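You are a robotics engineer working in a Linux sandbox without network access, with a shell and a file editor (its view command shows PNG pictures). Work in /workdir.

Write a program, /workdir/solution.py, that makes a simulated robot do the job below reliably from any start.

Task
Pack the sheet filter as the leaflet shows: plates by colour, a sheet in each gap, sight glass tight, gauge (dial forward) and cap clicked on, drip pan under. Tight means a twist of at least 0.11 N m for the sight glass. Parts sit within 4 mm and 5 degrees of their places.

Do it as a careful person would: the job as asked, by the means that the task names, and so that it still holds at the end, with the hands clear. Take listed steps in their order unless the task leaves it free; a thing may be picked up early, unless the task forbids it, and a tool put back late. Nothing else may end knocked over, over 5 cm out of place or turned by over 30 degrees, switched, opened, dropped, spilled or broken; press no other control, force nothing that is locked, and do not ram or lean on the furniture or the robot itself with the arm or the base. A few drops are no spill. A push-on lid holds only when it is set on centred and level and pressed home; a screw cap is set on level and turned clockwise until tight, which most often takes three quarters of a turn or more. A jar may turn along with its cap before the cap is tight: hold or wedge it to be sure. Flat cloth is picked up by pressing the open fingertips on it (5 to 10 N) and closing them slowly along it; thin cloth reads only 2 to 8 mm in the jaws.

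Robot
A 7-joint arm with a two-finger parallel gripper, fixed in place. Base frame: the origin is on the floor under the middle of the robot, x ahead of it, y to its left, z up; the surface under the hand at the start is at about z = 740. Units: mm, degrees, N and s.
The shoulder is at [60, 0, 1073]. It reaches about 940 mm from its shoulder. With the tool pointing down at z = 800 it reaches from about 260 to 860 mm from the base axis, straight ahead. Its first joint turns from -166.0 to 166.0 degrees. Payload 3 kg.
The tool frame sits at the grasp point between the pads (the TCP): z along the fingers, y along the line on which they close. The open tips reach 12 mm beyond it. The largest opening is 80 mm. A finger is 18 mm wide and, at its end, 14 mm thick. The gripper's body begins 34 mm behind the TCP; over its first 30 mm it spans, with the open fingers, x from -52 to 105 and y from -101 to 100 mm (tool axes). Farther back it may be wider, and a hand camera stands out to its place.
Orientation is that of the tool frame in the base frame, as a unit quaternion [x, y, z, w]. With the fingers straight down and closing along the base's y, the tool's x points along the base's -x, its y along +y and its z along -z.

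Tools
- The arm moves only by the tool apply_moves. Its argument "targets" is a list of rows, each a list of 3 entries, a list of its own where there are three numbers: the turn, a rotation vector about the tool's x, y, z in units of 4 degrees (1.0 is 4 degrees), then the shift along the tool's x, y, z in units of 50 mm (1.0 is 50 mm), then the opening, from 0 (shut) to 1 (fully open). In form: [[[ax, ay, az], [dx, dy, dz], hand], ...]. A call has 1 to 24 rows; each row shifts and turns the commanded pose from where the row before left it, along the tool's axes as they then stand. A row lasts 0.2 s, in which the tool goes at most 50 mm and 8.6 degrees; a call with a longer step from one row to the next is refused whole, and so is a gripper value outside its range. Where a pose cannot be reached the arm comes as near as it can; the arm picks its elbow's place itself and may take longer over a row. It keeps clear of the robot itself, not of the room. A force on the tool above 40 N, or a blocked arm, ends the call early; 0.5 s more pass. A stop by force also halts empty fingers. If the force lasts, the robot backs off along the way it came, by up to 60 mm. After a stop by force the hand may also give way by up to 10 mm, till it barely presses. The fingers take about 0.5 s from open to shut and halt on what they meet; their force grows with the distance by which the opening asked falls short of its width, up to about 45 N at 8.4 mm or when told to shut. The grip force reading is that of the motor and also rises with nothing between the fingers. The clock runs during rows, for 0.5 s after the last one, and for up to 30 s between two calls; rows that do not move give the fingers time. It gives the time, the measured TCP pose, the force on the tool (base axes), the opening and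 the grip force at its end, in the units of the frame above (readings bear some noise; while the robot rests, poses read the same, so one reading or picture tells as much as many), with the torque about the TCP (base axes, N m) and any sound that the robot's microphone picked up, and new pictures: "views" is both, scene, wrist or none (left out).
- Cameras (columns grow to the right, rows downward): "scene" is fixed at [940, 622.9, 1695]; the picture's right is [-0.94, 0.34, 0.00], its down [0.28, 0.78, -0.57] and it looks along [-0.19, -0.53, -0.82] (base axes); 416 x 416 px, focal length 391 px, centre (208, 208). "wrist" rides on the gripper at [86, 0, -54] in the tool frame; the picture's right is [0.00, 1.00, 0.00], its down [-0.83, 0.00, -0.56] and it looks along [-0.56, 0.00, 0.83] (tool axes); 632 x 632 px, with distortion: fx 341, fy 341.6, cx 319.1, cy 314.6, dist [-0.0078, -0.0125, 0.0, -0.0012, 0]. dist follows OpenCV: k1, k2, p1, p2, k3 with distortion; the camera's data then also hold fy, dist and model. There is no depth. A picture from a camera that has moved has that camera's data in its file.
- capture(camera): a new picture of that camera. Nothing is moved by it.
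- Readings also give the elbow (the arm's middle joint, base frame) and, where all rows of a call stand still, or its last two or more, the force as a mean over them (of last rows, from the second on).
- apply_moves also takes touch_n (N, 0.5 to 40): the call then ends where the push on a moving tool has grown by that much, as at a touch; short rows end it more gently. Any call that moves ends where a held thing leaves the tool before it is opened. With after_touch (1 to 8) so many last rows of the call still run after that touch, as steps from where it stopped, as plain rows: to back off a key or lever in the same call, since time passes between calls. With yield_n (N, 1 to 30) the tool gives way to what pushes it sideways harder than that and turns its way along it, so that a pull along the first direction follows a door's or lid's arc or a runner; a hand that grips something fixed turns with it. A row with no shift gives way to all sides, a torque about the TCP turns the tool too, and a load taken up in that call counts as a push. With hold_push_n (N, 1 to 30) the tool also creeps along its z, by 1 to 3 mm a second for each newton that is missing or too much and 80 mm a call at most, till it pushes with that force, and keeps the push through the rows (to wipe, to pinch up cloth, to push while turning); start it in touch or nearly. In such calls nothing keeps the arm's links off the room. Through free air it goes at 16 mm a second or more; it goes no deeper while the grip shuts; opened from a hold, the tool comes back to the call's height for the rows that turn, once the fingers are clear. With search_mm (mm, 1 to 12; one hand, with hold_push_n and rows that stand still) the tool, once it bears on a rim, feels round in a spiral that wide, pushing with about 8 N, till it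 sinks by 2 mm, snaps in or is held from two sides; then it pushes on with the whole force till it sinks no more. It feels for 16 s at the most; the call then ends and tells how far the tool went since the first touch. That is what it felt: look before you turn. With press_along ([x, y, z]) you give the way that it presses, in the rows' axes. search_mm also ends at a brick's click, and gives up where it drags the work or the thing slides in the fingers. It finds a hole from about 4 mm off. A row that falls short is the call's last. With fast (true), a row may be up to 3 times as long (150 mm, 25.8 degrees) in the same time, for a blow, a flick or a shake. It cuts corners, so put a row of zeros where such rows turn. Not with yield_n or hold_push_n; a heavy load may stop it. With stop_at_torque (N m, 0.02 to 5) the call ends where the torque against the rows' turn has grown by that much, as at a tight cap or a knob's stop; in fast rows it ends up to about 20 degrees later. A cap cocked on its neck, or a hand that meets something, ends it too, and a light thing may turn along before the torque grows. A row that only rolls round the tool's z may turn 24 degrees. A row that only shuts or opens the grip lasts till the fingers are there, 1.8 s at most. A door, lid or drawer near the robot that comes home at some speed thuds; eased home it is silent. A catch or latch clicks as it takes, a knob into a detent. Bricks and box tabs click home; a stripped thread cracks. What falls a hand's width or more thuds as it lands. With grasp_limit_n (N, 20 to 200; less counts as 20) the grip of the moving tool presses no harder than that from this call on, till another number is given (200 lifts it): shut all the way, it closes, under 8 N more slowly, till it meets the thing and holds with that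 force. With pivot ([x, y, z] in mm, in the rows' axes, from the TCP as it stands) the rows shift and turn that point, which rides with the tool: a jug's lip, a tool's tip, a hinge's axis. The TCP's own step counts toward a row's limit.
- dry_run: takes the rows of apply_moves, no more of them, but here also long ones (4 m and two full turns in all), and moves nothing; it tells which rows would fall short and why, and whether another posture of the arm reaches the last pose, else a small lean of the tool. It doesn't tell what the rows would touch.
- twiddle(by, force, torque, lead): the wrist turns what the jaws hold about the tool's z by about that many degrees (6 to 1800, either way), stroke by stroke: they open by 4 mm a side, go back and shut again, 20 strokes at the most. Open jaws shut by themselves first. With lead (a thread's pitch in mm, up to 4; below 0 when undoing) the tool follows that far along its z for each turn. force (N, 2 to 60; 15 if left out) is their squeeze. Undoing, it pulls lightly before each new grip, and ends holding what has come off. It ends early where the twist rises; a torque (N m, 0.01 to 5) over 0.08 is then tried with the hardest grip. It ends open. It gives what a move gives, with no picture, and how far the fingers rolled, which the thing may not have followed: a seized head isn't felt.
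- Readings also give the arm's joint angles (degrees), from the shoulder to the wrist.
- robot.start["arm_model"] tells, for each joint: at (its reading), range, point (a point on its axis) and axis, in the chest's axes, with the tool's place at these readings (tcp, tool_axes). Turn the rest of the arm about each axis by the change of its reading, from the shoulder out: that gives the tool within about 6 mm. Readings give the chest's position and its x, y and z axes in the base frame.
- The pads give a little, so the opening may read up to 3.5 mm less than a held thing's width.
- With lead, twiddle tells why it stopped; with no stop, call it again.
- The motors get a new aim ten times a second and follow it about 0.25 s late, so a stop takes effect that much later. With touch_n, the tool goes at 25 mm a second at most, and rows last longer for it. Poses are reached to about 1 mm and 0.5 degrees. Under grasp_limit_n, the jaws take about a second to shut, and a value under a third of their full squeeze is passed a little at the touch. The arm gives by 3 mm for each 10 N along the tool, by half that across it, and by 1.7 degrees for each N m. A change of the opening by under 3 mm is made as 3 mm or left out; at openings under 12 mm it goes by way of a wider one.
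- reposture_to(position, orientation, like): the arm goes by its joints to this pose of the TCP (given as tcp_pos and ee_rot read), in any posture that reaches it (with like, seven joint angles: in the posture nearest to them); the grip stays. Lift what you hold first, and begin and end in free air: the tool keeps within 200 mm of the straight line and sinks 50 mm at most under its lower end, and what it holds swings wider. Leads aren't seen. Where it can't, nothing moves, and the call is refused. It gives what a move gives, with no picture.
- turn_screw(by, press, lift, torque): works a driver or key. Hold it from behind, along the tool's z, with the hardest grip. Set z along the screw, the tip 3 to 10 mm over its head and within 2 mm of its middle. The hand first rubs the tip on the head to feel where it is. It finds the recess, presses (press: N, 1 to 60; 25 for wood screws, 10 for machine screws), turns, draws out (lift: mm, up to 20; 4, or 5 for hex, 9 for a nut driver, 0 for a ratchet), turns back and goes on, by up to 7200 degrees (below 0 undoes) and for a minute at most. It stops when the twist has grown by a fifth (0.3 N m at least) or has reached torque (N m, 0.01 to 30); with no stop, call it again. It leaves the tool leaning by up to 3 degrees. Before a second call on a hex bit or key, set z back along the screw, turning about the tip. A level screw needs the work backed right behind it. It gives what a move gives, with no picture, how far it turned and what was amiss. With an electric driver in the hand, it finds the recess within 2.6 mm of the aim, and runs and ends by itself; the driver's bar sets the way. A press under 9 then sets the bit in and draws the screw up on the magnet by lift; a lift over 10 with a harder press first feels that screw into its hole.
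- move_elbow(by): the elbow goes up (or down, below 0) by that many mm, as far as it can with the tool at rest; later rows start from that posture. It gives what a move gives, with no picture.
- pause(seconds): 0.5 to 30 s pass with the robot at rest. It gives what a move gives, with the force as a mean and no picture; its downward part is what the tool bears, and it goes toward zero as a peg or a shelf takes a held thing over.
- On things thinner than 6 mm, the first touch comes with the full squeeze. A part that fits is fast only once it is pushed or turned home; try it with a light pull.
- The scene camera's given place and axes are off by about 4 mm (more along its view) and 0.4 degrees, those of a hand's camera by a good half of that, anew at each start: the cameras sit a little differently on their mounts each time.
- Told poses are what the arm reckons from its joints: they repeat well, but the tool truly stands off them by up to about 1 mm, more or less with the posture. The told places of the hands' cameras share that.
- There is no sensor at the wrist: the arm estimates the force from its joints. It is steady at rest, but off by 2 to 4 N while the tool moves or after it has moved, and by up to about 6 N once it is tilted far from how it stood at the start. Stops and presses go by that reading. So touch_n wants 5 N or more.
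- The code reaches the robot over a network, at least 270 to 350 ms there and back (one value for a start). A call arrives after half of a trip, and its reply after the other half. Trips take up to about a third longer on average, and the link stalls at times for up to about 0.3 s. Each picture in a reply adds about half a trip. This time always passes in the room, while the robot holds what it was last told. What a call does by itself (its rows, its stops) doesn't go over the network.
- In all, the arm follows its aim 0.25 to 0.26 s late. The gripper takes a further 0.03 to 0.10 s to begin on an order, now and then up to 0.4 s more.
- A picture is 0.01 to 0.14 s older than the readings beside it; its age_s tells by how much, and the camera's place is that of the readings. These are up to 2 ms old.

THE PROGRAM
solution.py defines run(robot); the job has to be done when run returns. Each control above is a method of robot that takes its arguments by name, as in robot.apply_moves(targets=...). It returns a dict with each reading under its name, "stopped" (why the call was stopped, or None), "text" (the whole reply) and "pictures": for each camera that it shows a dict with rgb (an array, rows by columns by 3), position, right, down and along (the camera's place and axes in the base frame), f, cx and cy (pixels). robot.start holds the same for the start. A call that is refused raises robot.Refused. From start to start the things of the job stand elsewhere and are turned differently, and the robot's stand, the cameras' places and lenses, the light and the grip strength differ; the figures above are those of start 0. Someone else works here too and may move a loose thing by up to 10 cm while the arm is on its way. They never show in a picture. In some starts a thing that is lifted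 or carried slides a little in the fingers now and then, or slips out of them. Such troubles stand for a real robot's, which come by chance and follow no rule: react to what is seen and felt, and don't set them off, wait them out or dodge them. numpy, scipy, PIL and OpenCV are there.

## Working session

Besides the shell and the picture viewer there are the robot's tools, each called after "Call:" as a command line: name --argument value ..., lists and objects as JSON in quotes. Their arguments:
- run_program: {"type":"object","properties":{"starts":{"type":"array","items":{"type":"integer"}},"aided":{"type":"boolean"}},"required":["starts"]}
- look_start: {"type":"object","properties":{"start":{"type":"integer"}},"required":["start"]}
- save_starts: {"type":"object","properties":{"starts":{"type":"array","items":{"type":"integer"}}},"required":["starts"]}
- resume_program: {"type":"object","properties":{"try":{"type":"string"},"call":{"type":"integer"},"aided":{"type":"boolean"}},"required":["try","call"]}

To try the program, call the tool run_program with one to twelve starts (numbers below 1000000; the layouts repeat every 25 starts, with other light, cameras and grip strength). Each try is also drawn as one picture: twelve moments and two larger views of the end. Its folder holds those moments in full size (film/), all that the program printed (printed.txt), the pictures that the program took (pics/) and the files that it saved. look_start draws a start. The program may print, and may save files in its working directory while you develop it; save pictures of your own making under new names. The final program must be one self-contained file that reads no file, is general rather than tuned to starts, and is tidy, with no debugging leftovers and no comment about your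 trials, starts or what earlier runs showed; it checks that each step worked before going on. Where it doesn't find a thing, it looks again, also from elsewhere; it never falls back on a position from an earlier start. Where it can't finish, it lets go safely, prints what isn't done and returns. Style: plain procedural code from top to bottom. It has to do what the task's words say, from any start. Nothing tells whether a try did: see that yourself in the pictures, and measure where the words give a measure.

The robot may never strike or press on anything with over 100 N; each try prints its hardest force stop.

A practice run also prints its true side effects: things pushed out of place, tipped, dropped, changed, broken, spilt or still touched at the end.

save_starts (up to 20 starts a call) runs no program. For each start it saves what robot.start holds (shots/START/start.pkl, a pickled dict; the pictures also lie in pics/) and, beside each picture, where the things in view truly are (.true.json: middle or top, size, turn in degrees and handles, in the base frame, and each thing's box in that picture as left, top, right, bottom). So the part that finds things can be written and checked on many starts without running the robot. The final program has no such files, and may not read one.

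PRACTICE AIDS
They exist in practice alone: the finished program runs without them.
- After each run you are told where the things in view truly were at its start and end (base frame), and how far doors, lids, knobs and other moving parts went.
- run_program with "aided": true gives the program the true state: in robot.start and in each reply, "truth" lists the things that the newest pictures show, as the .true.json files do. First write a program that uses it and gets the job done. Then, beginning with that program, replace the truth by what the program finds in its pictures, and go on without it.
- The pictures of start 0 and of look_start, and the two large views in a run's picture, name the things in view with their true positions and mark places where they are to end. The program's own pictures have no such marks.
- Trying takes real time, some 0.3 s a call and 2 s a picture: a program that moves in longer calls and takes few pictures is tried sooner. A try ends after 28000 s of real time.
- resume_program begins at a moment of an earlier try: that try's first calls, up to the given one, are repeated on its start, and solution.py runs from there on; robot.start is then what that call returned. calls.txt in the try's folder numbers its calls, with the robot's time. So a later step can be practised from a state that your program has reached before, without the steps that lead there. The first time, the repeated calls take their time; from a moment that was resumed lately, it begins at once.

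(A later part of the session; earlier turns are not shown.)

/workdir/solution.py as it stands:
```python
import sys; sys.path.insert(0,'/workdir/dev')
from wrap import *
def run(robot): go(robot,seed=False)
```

```bash
cd /workdir; ls; ls dev dev/src; wc -l dev/src/*.py; cat dev/build.sh; cat dev/final.py; cat dev/kin.sh
```

```text
dev
pics
runs
shots
solution.py
start0
view
dev:
__pycache__
armov.py
ba.py
build.sh
data.py
dbg.py
devsol.py
dragx.py
e1.py
e2.py
e3.py
ed.py
elbow.py
final.py
final_out.py
fix.pkl
found.pkl
fr.py
frames.pkl
frames2.pkl
geo.py
gt.pkl
harness.py
hv.py
inhand.py
inhand2.py
kin.py
kin.sh
kv.py
lg.sh
lib.py
m1.py
m2.py
m3.py
m4.py
main.py
mont.py
opt.py
ov.py
panfit.py
panfit2.py
panmap.py
pfit.py
rec.py
shots.py
slips.py
sm.py
src
st.py
st2.pkl
surveys
sv.py
t.py
t1.py
t2.py
t3.py
t4.py
t5.py
t6.py
top.py
tr.py
vis.py
why.py
wrap.py

dev/src:
a_geometry.py
b_shapes.py
c_arm.py
d_motion.py
e_pictures.py
f_fitting.py
g_search.py
h_survey.py
i_grips.py
j_handling.py
k_steps.py
z_dev.py
  137 dev/src/a_geometry.py
  166 dev/src/b_shapes.py
  133 dev/src/c_arm.py
  146 dev/src/d_motion.py
   73 dev/src/e_pictures.py
   94 dev/src/f_fitting.py
  168 dev/src/g_search.py
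  113 dev/src/h_survey.py
  158 dev/src/i_grips.py
  271 dev/src/j_handling.py
  233 dev/src/k_steps.py
   19 dev/src/z_dev.py
 1711 total
#!/bin/bash
cd /workdir/dev; cat src/*.py > main.py
"""builds the self-contained program"""
import glob,re,sys
src=''.join(open(f).read() for f in sorted(glob.glob('/workdir/dev/src/*.py')) if 'z_dev' not in f)
lines=[l for l in src.split('\n') if not re.match(r'\s*(note|log|keep)\(job',l)]
out=re.sub(r'\n{4,}','\n\n\n','\n'.join(lines)).rstrip('\n')+'\n'
out=re.sub(r'\n+(# -{20})',r'\n\n\n\1',out)
out=out.replace(' as trouble:  # DEVAS',':')
compile(out,'solution.py','exec')
for i,l in enumerate(out.split('\n'),1):
    if len(l)>120: print('long',i,len(l),l.strip()[:60])
open(sys.argv[1] if len(sys.argv)>1 else '/workdir/dev/final_out.py','w').write(out); print(len(out.split('\n')),'lines')
#!/bin/bash
cd /workdir; dev/build.sh; OMP_NUM_THREADS=1 OPENBLAS_NUM_THREADS=1 python3 dev/kin.py "$@" | sed -E 's/Stopped: .*Not done.*\./STOP/; s/there is //g; s/sight //g; s/TROUBLE/T/g'
```

```bash
cd /workdir/dev/src; cat a_geometry.py b_shapes.py c_arm.py d_motion.py
```

```text
"""Packs the sheet filter in the order of its leaflet.

Every thing has a model made of convex solids. A thing is found by its colours,
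and its pose is then refined by fitting the model's edges to the hand camera's
pictures. The same models keep the arm clear of the things on the table.

Units are mm, degrees and N. A pose is a 4 x 4 matrix in the base frame. The
filter's own x runs from its inlet to its outlet, and its front faces -y.
"""
from contextlib import suppress

import cv2
import numpy as np
from scipy.spatial import ConvexHull
from scipy.spatial.transform import Rotation

X, Y, Z = np.eye(3)
TABLE = 740.0
COLOURS = ["green", "red", "blue", "grey", "white", "black", "yellow", "brass", "pale", "brown", "wood"]
PLATES = ["first red plate", "second red plate", "first blue plate", "second blue plate"]
SHEETS = [f"sheet {number}" for number in range(1, 6)]
PAN_ENTRY, PAN_HOME, PAN_LAGS, PAD_OPENING = -178.0, -20.5, range(-15, 100, 6), 6.0
# Where the foot of each part belongs on the filter, in the order of the leaflet.
PLACES = {name: (x, -1.6, 40) for name, x in zip(PLATES + SHEETS, (-39, 13, -13, 39, -52, -26, 0, 26, 52))} | {
    "gauge": (-114, 0, 116.5), "sight glass": (114, -1.8, 112), "cap": (114, -1.8, 177.5), "drip pan": (0, PAN_HOME, 0)}
NUDGES = (0, 0), (1.5, 0), (-1.5, 0), (0, 1.5), (0, -1.5)


class Trouble(Exception):
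    """A step that did not work."""


# ---------------------------------------------------------------- geometry

def unit(v):
    v = np.asarray(v, float)
    return v / (np.linalg.norm(v, axis=-1, keepdims=True) + 1e-12)


def turn(axis, degrees):
    return Rotation.from_rotvec(unit(axis) * degrees, degrees=True).as_matrix()


def rotation_vector(axes):
    return Rotation.from_matrix(axes).as_rotvec(degrees=True)


def pose(position=(0, 0, 0), axes=np.eye(3)):
    T = np.eye(4)
    T[:3, :3], T[:3, 3] = axes, position
    return T


def flat(x, y, z, yaw=0):
    return pose((x, y, z), turn(Z, yaw))


def inverse(T):
    return pose(-T[:3, :3].T @ T[:3, 3], T[:3, :3].T)


def carry(T, points):
    return np.asarray(points, float) @ T[:3, :3].T + T[:3, 3]


def raised(T, height):
    return pose(height * Z) @ T


def yaw_of(T):
    return np.degrees(np.arctan2(T[1, 0], T[0, 0]))


def angle_between(a, b):
    return np.degrees(np.arccos(np.clip(unit(a) @ unit(b), -1, 1)))


def apart(A, B):
    """Distance and angle between two poses."""
    return (np.linalg.norm(A[:3, 3] - B[:3, 3]),
            np.linalg.norm(rotation_vector(A[:3, :3].T @ B[:3, :3])))


def between(A, B, share):
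    swing = rotation_vector(A[:3, :3].T @ B[:3, :3])
    return pose(A[:3, 3] + share * (B[:3, 3] - A[:3, 3]),
                A[:3, :3] @ turn(swing, share * np.linalg.norm(swing)))


def box(x0, x1, y0, y1, z0, z1):
    return np.array([(x, y, z) for x in (x0, x1) for y in (y0, y1) for z in (z0, z1)], float)


def rod(radius, start, end, sides=24):
    along = unit(np.subtract(end, start))
    across = unit(np.cross(along, X if abs(along[0]) < 0.9 else Y))
    t = np.linspace(0, 2 * np.pi, sides, endpoint=False)[:, None]
    ring = radius * (np.cos(t) * across + np.sin(t) * np.cross(along, across))
    return np.vstack([ring + start, ring + end])


def post(radius, z0, z1, x=0, y=0, sides=24):
    return rod(radius, (x, y, z0), (x, y, z1), sides)


def make_shape(solids, spacing=4.0, margin=0, fewest=1):
    """A model from (colour, corners) of convex solids: their faces, points on their edges, and coloured spots.

    With a margin, it also has spots of bare table that far round its foot."""
    dice, faces, edges, spots = np.random.default_rng(0), [], [], []
    for colour, corners in solids:
        hull = ConvexHull(corners)
        faces.append(np.unique(hull.equations.round(5), axis=0))
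        for face, neighbours in enumerate(hull.neighbors):
            for i, other in enumerate(neighbours):
                n1, n2 = hull.equations[face, :3], hull.equations[other, :3]
                if other > face and n1 @ n2 < 0.9999:
                    a, b = corners[np.delete(hull.simplices[face], i)]
                    count = max(fewest, int(np.linalg.norm(b - a) / spacing))
                    for t in (np.arange(count) + 0.5) / count:
                        edges.append([a + t * (b - a), unit(b - a), n1, n2])
        triangles = corners[hull.simplices]
        area = np.linalg.norm(np.cross(*(triangles[:, 1:] - triangles[:, :1]).transpose(1, 0, 2)), axis=1)
        for face in dice.choice(len(area), int(hull.area ** 0.4) if colour else 0, p=area / area.sum()):
            spots.append((colour, dice.dirichlet((1, 1, 1)) @ triangles[face], hull.equations[face, :3]))
    at, along, n1, n2 = dice.permutation(np.array(edges)).transpose(1, 0, 2)
    for k in np.flatnonzero(at[:, 2] < 0.1)[:len(spots) if margin else 0]:
        outward = unit((n1[k] + n2[k]) * (1, 1, 0))
        spots.append(("wood", at[k] + margin * outward, unit(outward + Z)))
    spots = [(colour, spot, normal) for colour, spot, normal in spots if spot[2] + normal[2] > 0
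             and all((f[:, :3] @ (spot + 0.05 * normal) + f[:, 3]).max() > 0 for f in faces)]
    corners = np.vstack([corners for _, corners in solids])
    middle = (corners.min(0) + corners.max(0)) / 2
    return dict(solids=solids, faces=faces, at=at, along=along, n1=n1, n2=n2, corners=corners, middle=middle,
                radius=np.linalg.norm(corners - middle, axis=1).max(),
                colours=np.array([COLOURS.index(spot[0]) for spot in spots], int),
                spots=np.array([spot[1] for spot in spots]), normals=np.array([spot[2] for spot in spots]))

# ---------------------------------------------------------------- the things

def filter_solids():
    solids = []
    for s in (-1, 1):
        solids += [("green", np.vstack([box(s * 55.2, s * 79, -80, 80, 0, 141),
                                        box(s * 58.1, s * 77.4, -77.1, 77.1, 141, 144.3)])),
                   ("green", box(s * 79, s * 101.2, -57.6, 57.6, 0, 5.6)),
                   (None, box(-55, 55, s * 63.2, s * 71.8, 100, 116)),
                   (None, box(-55, 55, s * 32, s * 38, 29, 40)),
                   (None, rod(9, (s * 79, 0, 92), (s * 128, 0, 92))),
                   (None, rod(4.5, (s * 128, 0, 92), (s * 146, 0, 92)))]
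        solids += [(None, np.vstack([box(x - 8.2, x + 8.2, s * 63.2, s * 71.8, 116, 127),
                                     box(x - 6, x + 6, s * 66.3, s * 71.8, 127, 131.5)]))
                   for x in (-26, 0, 26)]
    return solids + [(None, box(-55, 55, 73.5, 77, 0, 12))]


def make_grip(point, closing, lean, thickness, gap, cost=0, pointing=-Z, back=0, family=None):
    """A way to hold a thing: the tool's pose in the thing's axes, leaning about the line on which the jaws close.

    The grips of one family differ only by a turn about a round thing's axis."""
    along = turn(closing, lean) @ pointing
    return dict(pose=pose(np.subtract(point, back * along), np.c_[np.cross(closing, along), closing, along]),
                thickness=thickness, opening=thickness + gap, cost=cost, family=family, lean=abs(lean), aside=0 * Z,
                drop=0)


def tip_depth(lean):
    """How far a leaning finger reaches below the grasp point."""
    return 12 * np.cos(np.radians(lean)) + 9 * abs(np.sin(np.radians(lean)))


def lying(middle, height, axis, degrees):
    """A rest in which a thing is turned about an axis, with its middle at a height above the table."""
    return pose(height * Z, turn(axis, degrees)) @ pose(np.negative(middle)), 360


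def slot_rests(middle):
    """How a flat thing may stand in or about its holder after a fall: upright, on a corner, or leaning."""
    tipped = [(middle + 8, X, 10), (middle + 18, X, 22), (middle + 9, Y, 12), (middle + 6, Y, 27)]
    return [(pose(10 * Z), 180)] + [lying(middle * Z, *way) for way in tipped]


def ways_round(step):
    return [turn(Z, degrees)[:, 0] for degrees in range(0, 360, step)]


# A model's "rests" are the ways in which it may lie, each with the range of yaws that differ. Its "play" is how
# far a fit may shift and turn it, "lift" how far it is lifted clear, and "stands" how it may be set down meanwhile.
LEVEL, WIDE, UPRIGHT, LOOSE = (8, 8, 0, 0, 0, 6), (20, 20, 0, 0, 0, 10), (8, 8, 3, 4, 4, 6), (6, 6, 6, 6, 6, 12)


def plate_model(colour):
    shape = make_shape([(colour, np.vstack([box(-9.85, 9.85, -59.6, 59.6, 0, 101.2),
                                            box(-6.8, 6.8, -59.6, 59.6, 101.2, 104.3)])),
                        (colour, box(-4.1, 4.1, -76, 76, 82, 93.6)),
                        (colour, box(-3.5, 3.5, -14.6, 14.6, 104.3, 126))])
    grips = [make_grip((0, 0, 106.3 + tip_depth(lean)), way, lean, 7, gap, cost)
             for way in (X, -X) for lean in range(-40, 41, 10) for gap, cost in ((23, 0), (5.5, 30))]
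    grips += [make_grip((0, 0, 106.3 + tip_depth(lean)), way, lean, 29, 16, 60)
              for way in (Y, -Y) for lean in range(-30, 31, 10)]
    return shape | dict(rests=slot_rests(63), play=UPRIGHT, grips=grips, lift=140, stands=[], release=5.5)


def sheet_model():
    """A sheet is best taken deep in the jaws. It then slides the last bit of its way into the filter by itself."""
    grips = [make_grip((0, y, 107 - drop + tip_depth(lean)), way, lean, 4, gap,
                       cost + 4 * (16 - drop) + (0 if y * way[0] > 0 and -30 < lean < 0 else 50)) | dict(drop=drop)
             for y in (-28, 28) for way in (X, -X) for lean in range(-40, 41, 10) for gap, cost in ((20, 0), (9, 30))
             for drop in (16, 8, 0)]
    return make_shape([("grey", box(-2, 2, -60, 60, 0, 120))], 6, fewest=6) | dict(
        rests=slot_rests(60), play=UPRIGHT, grips=grips, lift=140, stands=[], release=9)


def row_model(shapes, pitch, length, height):
    """Flat things side by side in a holder, as one model."""
    places = [flat(pitch * (k - (len(shapes) - 1) / 2), 0, 10) for k in range(len(shapes))]
    solids = [(colour, carry(T, corners)) for shape, T in zip(shapes, places) for colour, corners in shape["solids"]]
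    holder = make_shape([(None, box(-length / 2, length / 2, -45, 45, 0, height))], 10) | dict(holder=True, lift=45)
    return make_shape(solids) | dict(rests=[(pose(), 360)], play=LEVEL, stride=pitch * X,
                                     parts=[(holder, pose()), *zip(shapes, places)])


def gauge_model():
    shape = make_shape([("black", np.vstack([rod(radius, (0, -y, 52), (0, y, 52), 32)
                                             for radius, y in ((24.9, 9.4), (23.4, 10.9))])),
                        ("white", rod(22.7, (0, -11, 52), (0, -10, 52), 32)),
                        ("brass", post(4.4, 1, 13.4)), ("brass", post(8.8, 13.4, 20.8, sides=6)),
                        ("brass", post(4.6, 20.8, 28))], 3)
    grips = [make_grip(52 * Z, way, lean, 22, 24, back=2) for way in (Y, -Y) for lean in range(-120, 121, 15)]
    grips += [make_grip(52 * Z, side * turn(Y, roll) @ X, lean, 50, 14, 10 + 0.2 * abs(roll) + 3 * back,
                        turn(Y, roll) @ -Z, back)
              for roll in range(-52, 53, 13) for side in (-1, 1) for lean in range(-140, 141, 10) for back in (2, 7, 12)]
    on_face, on_rim = [[lying(52 * Z, height, axis, s * degrees) for s in (1, -1)]
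                       for height, axis, degrees in ((15, X, 90), (25, Y, 68))]
    return shape | dict(rests=[(pose(12 * Z), 360), *on_face, *on_rim], play=LOOSE, grips=grips, lift=45, release=14,
                        stands=[lying(52 * Z, 11, X, -90), lying(52 * Z, 11, X, 90), *on_rim],
                        pads=[(x, y, z) for y in (-11, 11) for x, z in ((0, 52), (13, 52), (-13, 52), (0, 39), (0, 65))])


def glass_model():
    shape = make_shape([("grey", post(16, 0, 13)), ("grey", post(14, 13, 56.5)),
                        ("grey", post(16, 56.5, 65.3)), ("brass", post(3.8, 65.3, 78))], 3)
    grips = [make_grip(z * Z, way, lean, 32, 20, back=4, family=(z, lean)) for way in ways_round(15)
             for z, leans in ((61, range(-120, 121, 15)), (7, (-135, -120, -105, -90, -75, 75, 90, 105, 120, 135)))
             for lean in leans]
    return shape | dict(rests=[(pose(6 * Z), 1), lying(33 * Z, 21, X, 90), lying(33 * Z, 34, X, 70)], play=LOOSE,
                        grips=grips, lift=45, release=16, stands=[(pose(), 1), lying(33 * Z, 16, X, 90)])


def cap_model():
    grips = [make_grip((2 + tip_depth(lean)) * Z, way, lean, 22, 20, 0.3 * abs(lean), family=(lean,))
             for way in ways_round(15) for lean in range(-45, 46, 15)]
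    return make_shape([("yellow", np.vstack([post(10.9, 0, 17), post(9.1, 17, 19)]))], 3) | dict(
        rests=[(pose(7 * Z), 1)], play=(6, 6, 4, 0, 0, 0), grips=grips, lift=45, release=14, stands=[(pose(), 1)])


def pan_model():
    def tray(x, front, back, bevel, heights):
        half = (x, front), (x, back - bevel), (x - bevel, back)
        return np.array([(side * x, y, z) for side in (-1, 1) for x, y in half for z in heights])

    shape = make_shape([("grey", tray(51.9, -49.3, 92.7, 7.6, (0, 18))), (None, tray(48.9, -46.3, 89.7, 5.8, (17, 18.05))),
                        ("grey", box(-11.8, 11.8, -92.9, -49.3, 0, 3.2)), ("black", post(8.8, 3.2, 28.2, y=-81.3))])
    grips = [make_grip((0, -81.3, 6 + tip_depth(lean)), way, lean, 18, 18)
             for way in (X, -X) for lean in (-45, -30, -20, -10, 0, 10, 20, 30, 45)]
    grips += [make_grip((x, y, 4.5 + tip_depth(lean)), way, lean, 3, 19, 12 + 0.2 * abs(y - 10))
              for x in (-50.4, 50.4) for y in range(-33, 73, 7) for way in (X, -X)
              for lean in (-30, -15, -8, -4, 0, 4, 8, 15, 30)]
    grips += [make_grip((x, 91.2, 4.5 + tip_depth(lean)), way, lean, 3, 19, 60)
              for x in (-30, 0, 30) for way in (Y, -Y) for lean in (-15, 0, 15)]
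    pads = [(x, y, 3) for x in (-25, 0, 25) for y in range(-28, 71, 7)]
    pads += [(x, y, 28.2) for x in (-12, 0, 12) for y in (-92, -86, -80)]
    return shape | dict(rests=[(pose(), 360)], play=LEVEL, grips=grips, lift=45, release=14, stands=[(pose(), 360)],
                        pads=pads)


def holder_push(closing, lean, y):
    """A tool pose with the shut fingertips beside the sheet holder's end, 15 mm from its last rib."""
    tool = make_grip((0, y, 16 + tip_depth(lean)), closing, lean, 0, 0)["pose"]
    return pose((101.5 - carry(tool, box(-9, 9, -14, 14, 5, 12))[:, 0].min()) * X) @ tool


PORTS = make_shape([(None, post(11.2, 92, 128.5, x=-114)), (None, post(6, 127.5, 128.55, x=-114)),
                    (None, post(10.2, 92, 108.6, x=114)), (None, post(6.6, 108.6, 124, x=114, y=-1.8))], 2)
FILTER = make_shape(filter_solids() + PORTS["solids"]) | dict(rests=[(pose(), 360)], play=WIDE)
RED, BLUE, SHEET = plate_model("red"), plate_model("blue"), sheet_model()
PLATE_ROW, SHEET_ROW = row_model([RED, RED, BLUE, BLUE], 50, 200, 26), row_model([SHEET] * 5, 38, 192, 34)
GAUGE, GLASS, CAP, PAN = gauge_model(), glass_model(), cap_model(), pan_model()
# Ways to set the fingertips against the front of the pan's knob.
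< truncated lines 290-296 >
...ide=15 * Y, holder=True,
    pads=[(x, y, 8) for x in (-14, 14) for y in range(-25, 96, 15)])
LEAFLET = make_shape([("grey", np.vstack([box(-210, 210, -96.5, -93, 0, 1), box(-210, 210, 55, 58, 263, 265)])),
                      (None, box(-210, 210, -94, 96.5, 0, 3))], 8, margin=15) | dict(
    rests=[(pose(), 360)], play=WIDE)
RACK = make_shape([("brown", box(x - 14, x + 14, y - 5, y + 5, 20, 110)) for x in range(-84, 85, 42) for y in (-40, 40)]
                  + [(None, box(-112, 112, -62, 62, 0, 10)), ("pale", box(-105, 105, -20, 20, 9, 10.1))], 8) | dict(
    rests=[(pose(), 180)], play=LEVEL)

# ---------------------------------------------------------------- the arm's model

def make_arm(start):
    """Joint axes of the arm, and spheres that cover its links, in the posture of the start."""
    told, chest = start["arm_model"], pose(start["chest position"], np.array(start["chest axes"]).T)
    point, axis = carry(chest, told["point"]), unit(np.array(told["axis"]) @ chest[:3, :3].T)
    spheres = [(2, point[2] - d * axis[2], 75) for d in (20, 100, 180)]
    spheres += [(3, point[3] + s * axis[3], 68) for s in (-45, 45)]
    spheres += [(4, point[4] - d * axis[4] + s * axis[5], r)
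                for d, s, r in ((340, 0, 68), (275, 0, 67), (205, 12, 66), (145, 48, 57), (95, 72, 50), (45, 84, 49),
                                (0, 85, 52), (0, 40, 53), (0, -10, 53))]
    link, centre, radius = map(np.array, zip(*spheres))
    return dict(at=np.array(told["at"]), limits=np.array(told["range"]), point=point, axis=axis,
                cross=np.cross(axis[:, None], -np.eye(3)), link=link, centre=centre, radius=radius,
                tool=chest @ pose(told["tcp"], Rotation.from_matrix(np.array(told["tool_axes"]).T).as_matrix()))


def hand_spheres(opening):
    """Rows of x, y, z and radius that cover the hand, in the tool frame."""
    rows = [(0, y, -53, 20) for y in np.linspace(-83, 83, 11)]
    rows += [(0, y, -80, 31) for y in np.linspace(-70, 70, 5)]
    rows += [(x, y, z, 16) for x in (-12, 12) for y in (-88, 88) for z in (-70, -98)]
    rows += [(0, 0, z, 47) for z in (-135, -165, -195, -225)] + [(0, -68, -128, 28), (0, 88, -108, 14)]
    rows += [(-45, y, z, 8) for y in (-10, 10) for z in (-48, -60, -72)]
    rows += [(92, y, -62, 17) for y in (-4, 4)] + [(65, 0, -74, 10), (45, 0, -82, 10)]
    for side in (-1, 1):
        rows += [(x, side * (opening / 2 + y), z, 2) for x in (-7, 7) for y in (2, 7, 12) for z in (10, 2, -7)]
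        rows += [(x, side * (opening / 2 + y), z, 6) for x in (-5, 5) for y, z in ((15, -16), (20, -27))]
    return np.array(rows, float)


def link_poses(arm, joints):
    """How each link has moved since the start, for postures of shape (n, 7)."""
    angle = np.radians(joints - arm["at"])[..., None, None]
    axes = np.eye(3) + np.sin(angle) * arm["cross"] + (1 - np.cos(angle)) * (arm["cross"] @ arm["cross"])
    links = np.zeros(joints.shape + (4, 4))
    links[..., :3, :3], links[..., 3, 3] = axes, 1
    links[..., :3, 3] = arm["point"] - (axes @ arm["point"][..., None])[..., 0]
    for i in range(1, 7):
        links[:, i] = links[:, i - 1] @ links[:, i]
    return links


def tool_poses(arm, joints):
    return link_poses(arm, joints)[:, 6] @ arm["tool"]


def plain_postures(arm, targets):
    """Rough elbow-up postures for tool poses, from which to begin solving."""
    wrist = targets[:, :3, 3] - 200 * targets[:, :3, 2] - arm["point"][0]
    bearing = np.degrees(np.arctan2(wrist[:, 1], wrist[:, 0]))
    x, z = targets[:, :3, 0], targets[:, :3, 2]
    level = x - (z - Z) * (x[:, 2:] / (z[:, 2:] - 1.001))
    roll = bearing + 180 - np.degrees(np.arctan2(level[:, 1], level[:, 0]))
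    middle = arm["limits"][6].mean()
    joints = np.tile([0.0, 15, 0, 100, 0, 65, 0], (len(targets), 1))
    joints[:, 0], joints[:, 6] = bearing, (roll - middle + 180) % 360 - 180 + middle
    return joints


def solve_joints(arm, targets, joints, rounds):
    """Postures for tool poses, with the elbow kept upright, and whether each pose is reached."""
    low, high = arm["limits"].T + [[7], [-7]]
    low[3] = 40
    for k in range(rounds + 1):
        links = link_poses(arm, joints)
        tool = links[:, 6] @ arm["tool"]
        shift = targets[:, :3, 3] - tool[:, :3, 3]
        twist = np.cross(tool[:, :3, :3], targets[:, :3, :3], axis=1).sum(2) / 2
        if k == rounds:
            aligned = np.abs(tool - targets)[:, :3, :3].max((1, 2)) < 0.01
            return joints, aligned & (np.linalg.norm(shift, axis=1) < 1)
        axis = (links[..., :3, :3] @ arm["axis"][..., None])[..., 0]
        point = (links[..., :3, :3] @ arm["point"][..., None])[..., 0] + links[..., :3, 3]
        rates = np.concatenate([np.cross(axis, tool[:, None, :3, 3] - point) / 300, axis], 2)
        pull = np.zeros_like(joints)
        pull[:, 2] = -np.radians(joints[:, 2]) * (0.5 if k < rounds - 8 else 0)
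        missing = np.hstack([shift / 300, twist])[..., None] - rates.mT @ pull[..., None]
        step = pull + (rates @ np.linalg.solve(rates.mT @ rates + 3e-4 * np.eye(6), missing))[..., 0]
        step *= np.minimum(1, 0.4 / (np.abs(step).max(1, keepdims=True) + 1e-9))
        joints = np.clip(joints + np.degrees(step), low, high)


def distance_to(things, points):
    """For each point, a lower bound of its distance from the things (exact enough up to 120 mm)."""
    nearest = np.full(len(points), 120.0)
    for shape, T in things:
        local = carry(inverse(T), points)
        near = np.flatnonzero(np.linalg.norm(local - shape["middle"], axis=1) < shape["radius"] + 120)
        local = local[near]
        for (_, corners), faces in zip(shape["solids"], shape["faces"]):
            outside = np.maximum(np.maximum(corners.min(0) - local, local - corners.max(0)), 0)
            rough = np.linalg.norm(outside, axis=1)
            close = np.flatnonzero(rough < nearest[near])
            exact = (local[close] @ faces[:, :3].T + faces[:, 3]).max(1)
            nearest[near[close]] = np.minimum(nearest[near[close]],
                                              np.where(rough[close] > 0, np.maximum(rough[close], exact), exact))
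    return nearest


def clearance(job, joints, opening, skip=(), load=None):
    """Room round the arm in each posture. The links need more of it where the wrist is nearly straight, since the
    arm may then turn them as it likes."""
    arm, hand = job["arm"], hand_spheres(opening)
    hand[:, 3] += np.where(hand[:, 3] > 6, 2, 0)
    if load is not None:
        hand = np.vstack([hand, np.c_[load, np.zeros(len(load))]])
    links = link_poses(arm, joints)
    tool, own = links[:, 6] @ arm["tool"], links[:, arm["link"]]
    centres = np.concatenate([(own[..., :3, :3] @ arm["centre"][..., None])[..., 0] + own[..., :3, 3],
                              hand[:, :3] @ tool[:, :3, :3].mT + tool[:, None, :3, 3]], 1)
    things = [thing for name, thing in job["things"].items() if name not in skip]
    room = np.minimum(distance_to(things, centres.reshape(-1, 3)).reshape(centres.shape[:2]),
                      centres[..., 2] - job["floor"])
    doubt = 2 * np.maximum(0, 14 - np.abs(joints[:, 5:6]))
    return (room - np.c_[arm["radius"] + doubt, np.tile(hand[:, 3], (len(joints), 1))]).min(1)


def rate_paths(job, paths, opening, skip=(), need=1.0, load=None):
    """The cost of following each list of tool poses up to each of its poses; infinite where it can't be done."""
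    arm, paths = job["arm"], np.asarray(paths)
    cost, alive, joints = np.full(paths.shape[:2], np.inf), np.arange(len(paths)), plain_postures(arm, paths[:, 0])
    for k in range(paths.shape[1]):
        joints, reached = solve_joints(arm, paths[alive, k], joints, 14 if k else 30)
        alive, joints = alive[reached], joints[reached]
        room = clearance(job, joints, opening, skip, load) - need
        alive, joints, room = alive[room > 0], joints[room > 0], room[room > 0]
        to_limit = np.minimum(joints - arm["limits"][:, 0], arm["limits"][:, 1] - joints).min(1)
        strain = (np.maximum(0, 25 - to_limit) * 2 + np.maximum(0, 60 - joints[:, 3]) * 1.5
                  + np.maximum(0, 20 - np.abs(joints[:, 5])) * 3 + np.abs(joints[:, 4]) * 0.1)
        cost[alive, k] = strain + 40 / (1 + room / 3)
    return np.maximum.accumulate(cost, 1)

# ---------------------------------------------------------------- moving

def tool_pose(job):
    return pose(job["reply"]["tcp_pos"], Rotation.from_quat(job["reply"]["ee_rot"]).as_matrix())


def width(job):
    return job["reply"]["grip_width"]


def send(job, rows, **options):
    job["reply"] = job["robot"].apply_moves(targets=rows, **options)
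    job["clicked"] |= "snap" in str(job["reply"].get("heard"))
    if job["reply"]["stopped"]:
        job["aim"] = tool_pose(job)
        if any(word in job["reply"]["stopped"] for word in ("blocked", "limit")):
            raise Trouble(f"the arm ran into something ({job['reply']['stopped']})")
    return job["reply"]["stopped"]


def rest_rows(job, count):
    return [[[0, 0, 0], [0, 0, 0], job["hand"]]] * count


def line_rows(job, start, goal, step, swing=8.0):
    """Rows along the straight line between two tool poses."""
    distance, angle = apart(start, goal)
    count = int(max(distance / step, angle / swing)) + 1
    stops = [between(start, goal, k / count) for k in range(count + 1)]
    moves = [inverse(a) @ b for a, b in zip(stops, stops[1:])]
    return [[(rotation_vector(m[:3, :3]) / 4).tolist(), (m[:3, 3] / 50).tolist(), job["hand"]] for m in moves]


def slide(job, goal, step=30.0, **options):
    """Moves the tool along a straight line. Gives the reason if it was stopped."""
    rows, job["aim"] = line_rows(job, job["aim"], goal, step), goal
    for k in range(0, len(rows), 24):
        stopped = send(job, rows[k:k + 24], **options)
        if stopped:
            return stopped
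    return None


def set_opening(job, opening, **options):
    job["hand"] = float(np.clip(opening / 80, 0, 1))
    send(job, rest_rows(job, 2), **options)


def has_hold(job, thickness):
    return max(0.8, thickness - 4.5) < width(job) < thickness + 3


def feel_to(job, goal, force=8):
    """Moves straight to a pose unless something is in the way. Gives the distance that is left.

    The force reading drifts, so a touch counts only if it comes again at the same place."""
    start, last = job["aim"], np.inf
    for _ in range(8):
        if not slide(job, goal, 10, touch_n=force):
            return 0.0
        left = apart(tool_pose(job), goal)[0]
        if left < 2.5 or abs(left - last) < 2 or job["held"] and not has_hold(job, job["held"]["thickness"]):
            break
        last = left
        slide(job, between(goal, start, min(1, (left + 4) / apart(start, goal)[0])))
    return left


def back_off(job):
    """Moves the empty hand a short way, to where it has the most room."""
    here, ways = tool_pose(job), unit(np.mgrid[-1:2, -1:2, -1:2].reshape(3, -1).T)
    poses = np.array([pose(distance * way) @ here for way in ways for distance in (8, 16, 24, 32)])
    joints, reached = solve_joints(job["arm"], poses, np.tile(job["reply"]["joint angles"], (len(poses), 1)), 14)
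    room = np.where(reached, clearance(job, joints, width(job)), -np.inf).reshape(-1, 4)
    merit = np.minimum(room, 20).mean(1) + room.min(1).clip(None, 0) - ways @ here[:3, 2]
    job["aim"] = here
    feel_to(job, poses[4 * merit.argmax() + 3], 15)


def carried_points(job):
    """Points on the held thing, in the tool frame."""
    if not job["held"]:
        return None
    shape = job["held"]["shape"]
    return carry(job["held"]["pose"], np.vstack([shape["corners"][::1 + len(shape["corners"]) // 40], shape["at"][:50]]))


def spare_room(job, route):
    """By how much each place of a route is wider than wanted; less is wanted near the route's ends."""
    joints = np.vstack([np.linspace(a, b, int(np.abs(b - a).max() / 1.5) + 3) for a, b in zip(route, route[1:])])
    room = clearance(job, joints, width(job), load=carried_points(job))
    gone = np.r_[0, np.linalg.norm(np.diff(tool_poses(job["arm"], joints)[:, :3, 3], axis=0), axis=1).cumsum()]
    return room - np.minimum(22, np.minimum(room[0] + 0.2 * gone, room[-1] + 0.2 * (gone[-1] - gone)))


def plan_route(job, goal):
    """Postures by way of which the arm gets to a posture: straight, swung up from the shoulder, or by a detour."""
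    start, up, dice = np.array(job["reply"]["joint angles"]), -np.eye(7)[1], np.random.default_rng(0)
    routes = [[start, goal]]
    for lift in (5, 10, 17, 26, 38):
        routes += [[start, (start + goal) / 2 + lift * up, goal], [start, goal + lift * up, goal],
                   [start, start + lift * up, goal], [start, start + lift * up, goal + lift * up, goal]]
    detour = start + np.outer((0, 0.02, 0.1, 0.9, 0.98, 1), goal - start) + np.outer((0, 1, 8, 8, 1, 0), up)
    low, high = job["arm"]["limits"].T
    least, spare = np.inf, None
    for attempt in range(600):
        route = np.array(routes[attempt] if attempt < len(routes) else detour)
        if attempt >= len(routes):
            route[dice.integers(1, 5)] += dice.uniform(0.2, 1.5) * dice.normal(size=7) * (5, 4, 0, 7, 3, 6, 6)
        if not ((low < route) & (route < high)).all():
            continue
        room = spare_room(job, route)
        if room.min() > -3:
            return list(route[1:])
        if attempt >= len(routes) and np.square(np.minimum(room, 0)).sum() < least:
            detour, least, spare = route, np.square(np.minimum(room, 0)).sum(), room.min()
    if spare is None or spare < -9:
        raise Trouble("there is no free way for the arm")
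    return list(detour[1:])


def swing_to(job, joints, goal=None, splits=3):
    """One move by the joints; made in halves if the robot refuses it whole."""
    goal = tool_poses(job["arm"], joints[None])[0] if goal is None else goal
    try:
        job["reply"] = job["robot"].reposture_to(position=goal[:3, 3].tolist(), like=joints.tolist(),
                                                 orientation=Rotation.from_matrix(goal[:3, :3]).as_quat().tolist())
    except job["robot"].Refused as refusal:
        if splits == 0:
            raise Trouble(f"the arm can't get there ({refusal})")
        swing_to(job, (joints + job["reply"]["joint angles"]) / 2, splits=splits - 1)
        return swing_to(job, joints, goal, splits - 1)
    job["aim"] = tool_pose(job) if job["reply"]["stopped"] else goal
    if job["reply"]["stopped"]:
        raise Trouble(f"the arm was stopped on its way ({job['reply']['stopped']})")


def travel(job, goal):
    """Brings the tool to a pose, clear of all that is known to be on the table."""
    joints, reached = solve_joints(job["arm"], goal[None], plain_postures(job["arm"], goal[None]), 30)
    if not reached[0]:
        raise Trouble("a pose is out of reach")
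    route = plan_route(job, joints[0])
    for stop in route:
        swing_to(job, stop, goal if stop is route[-1] else None)
```

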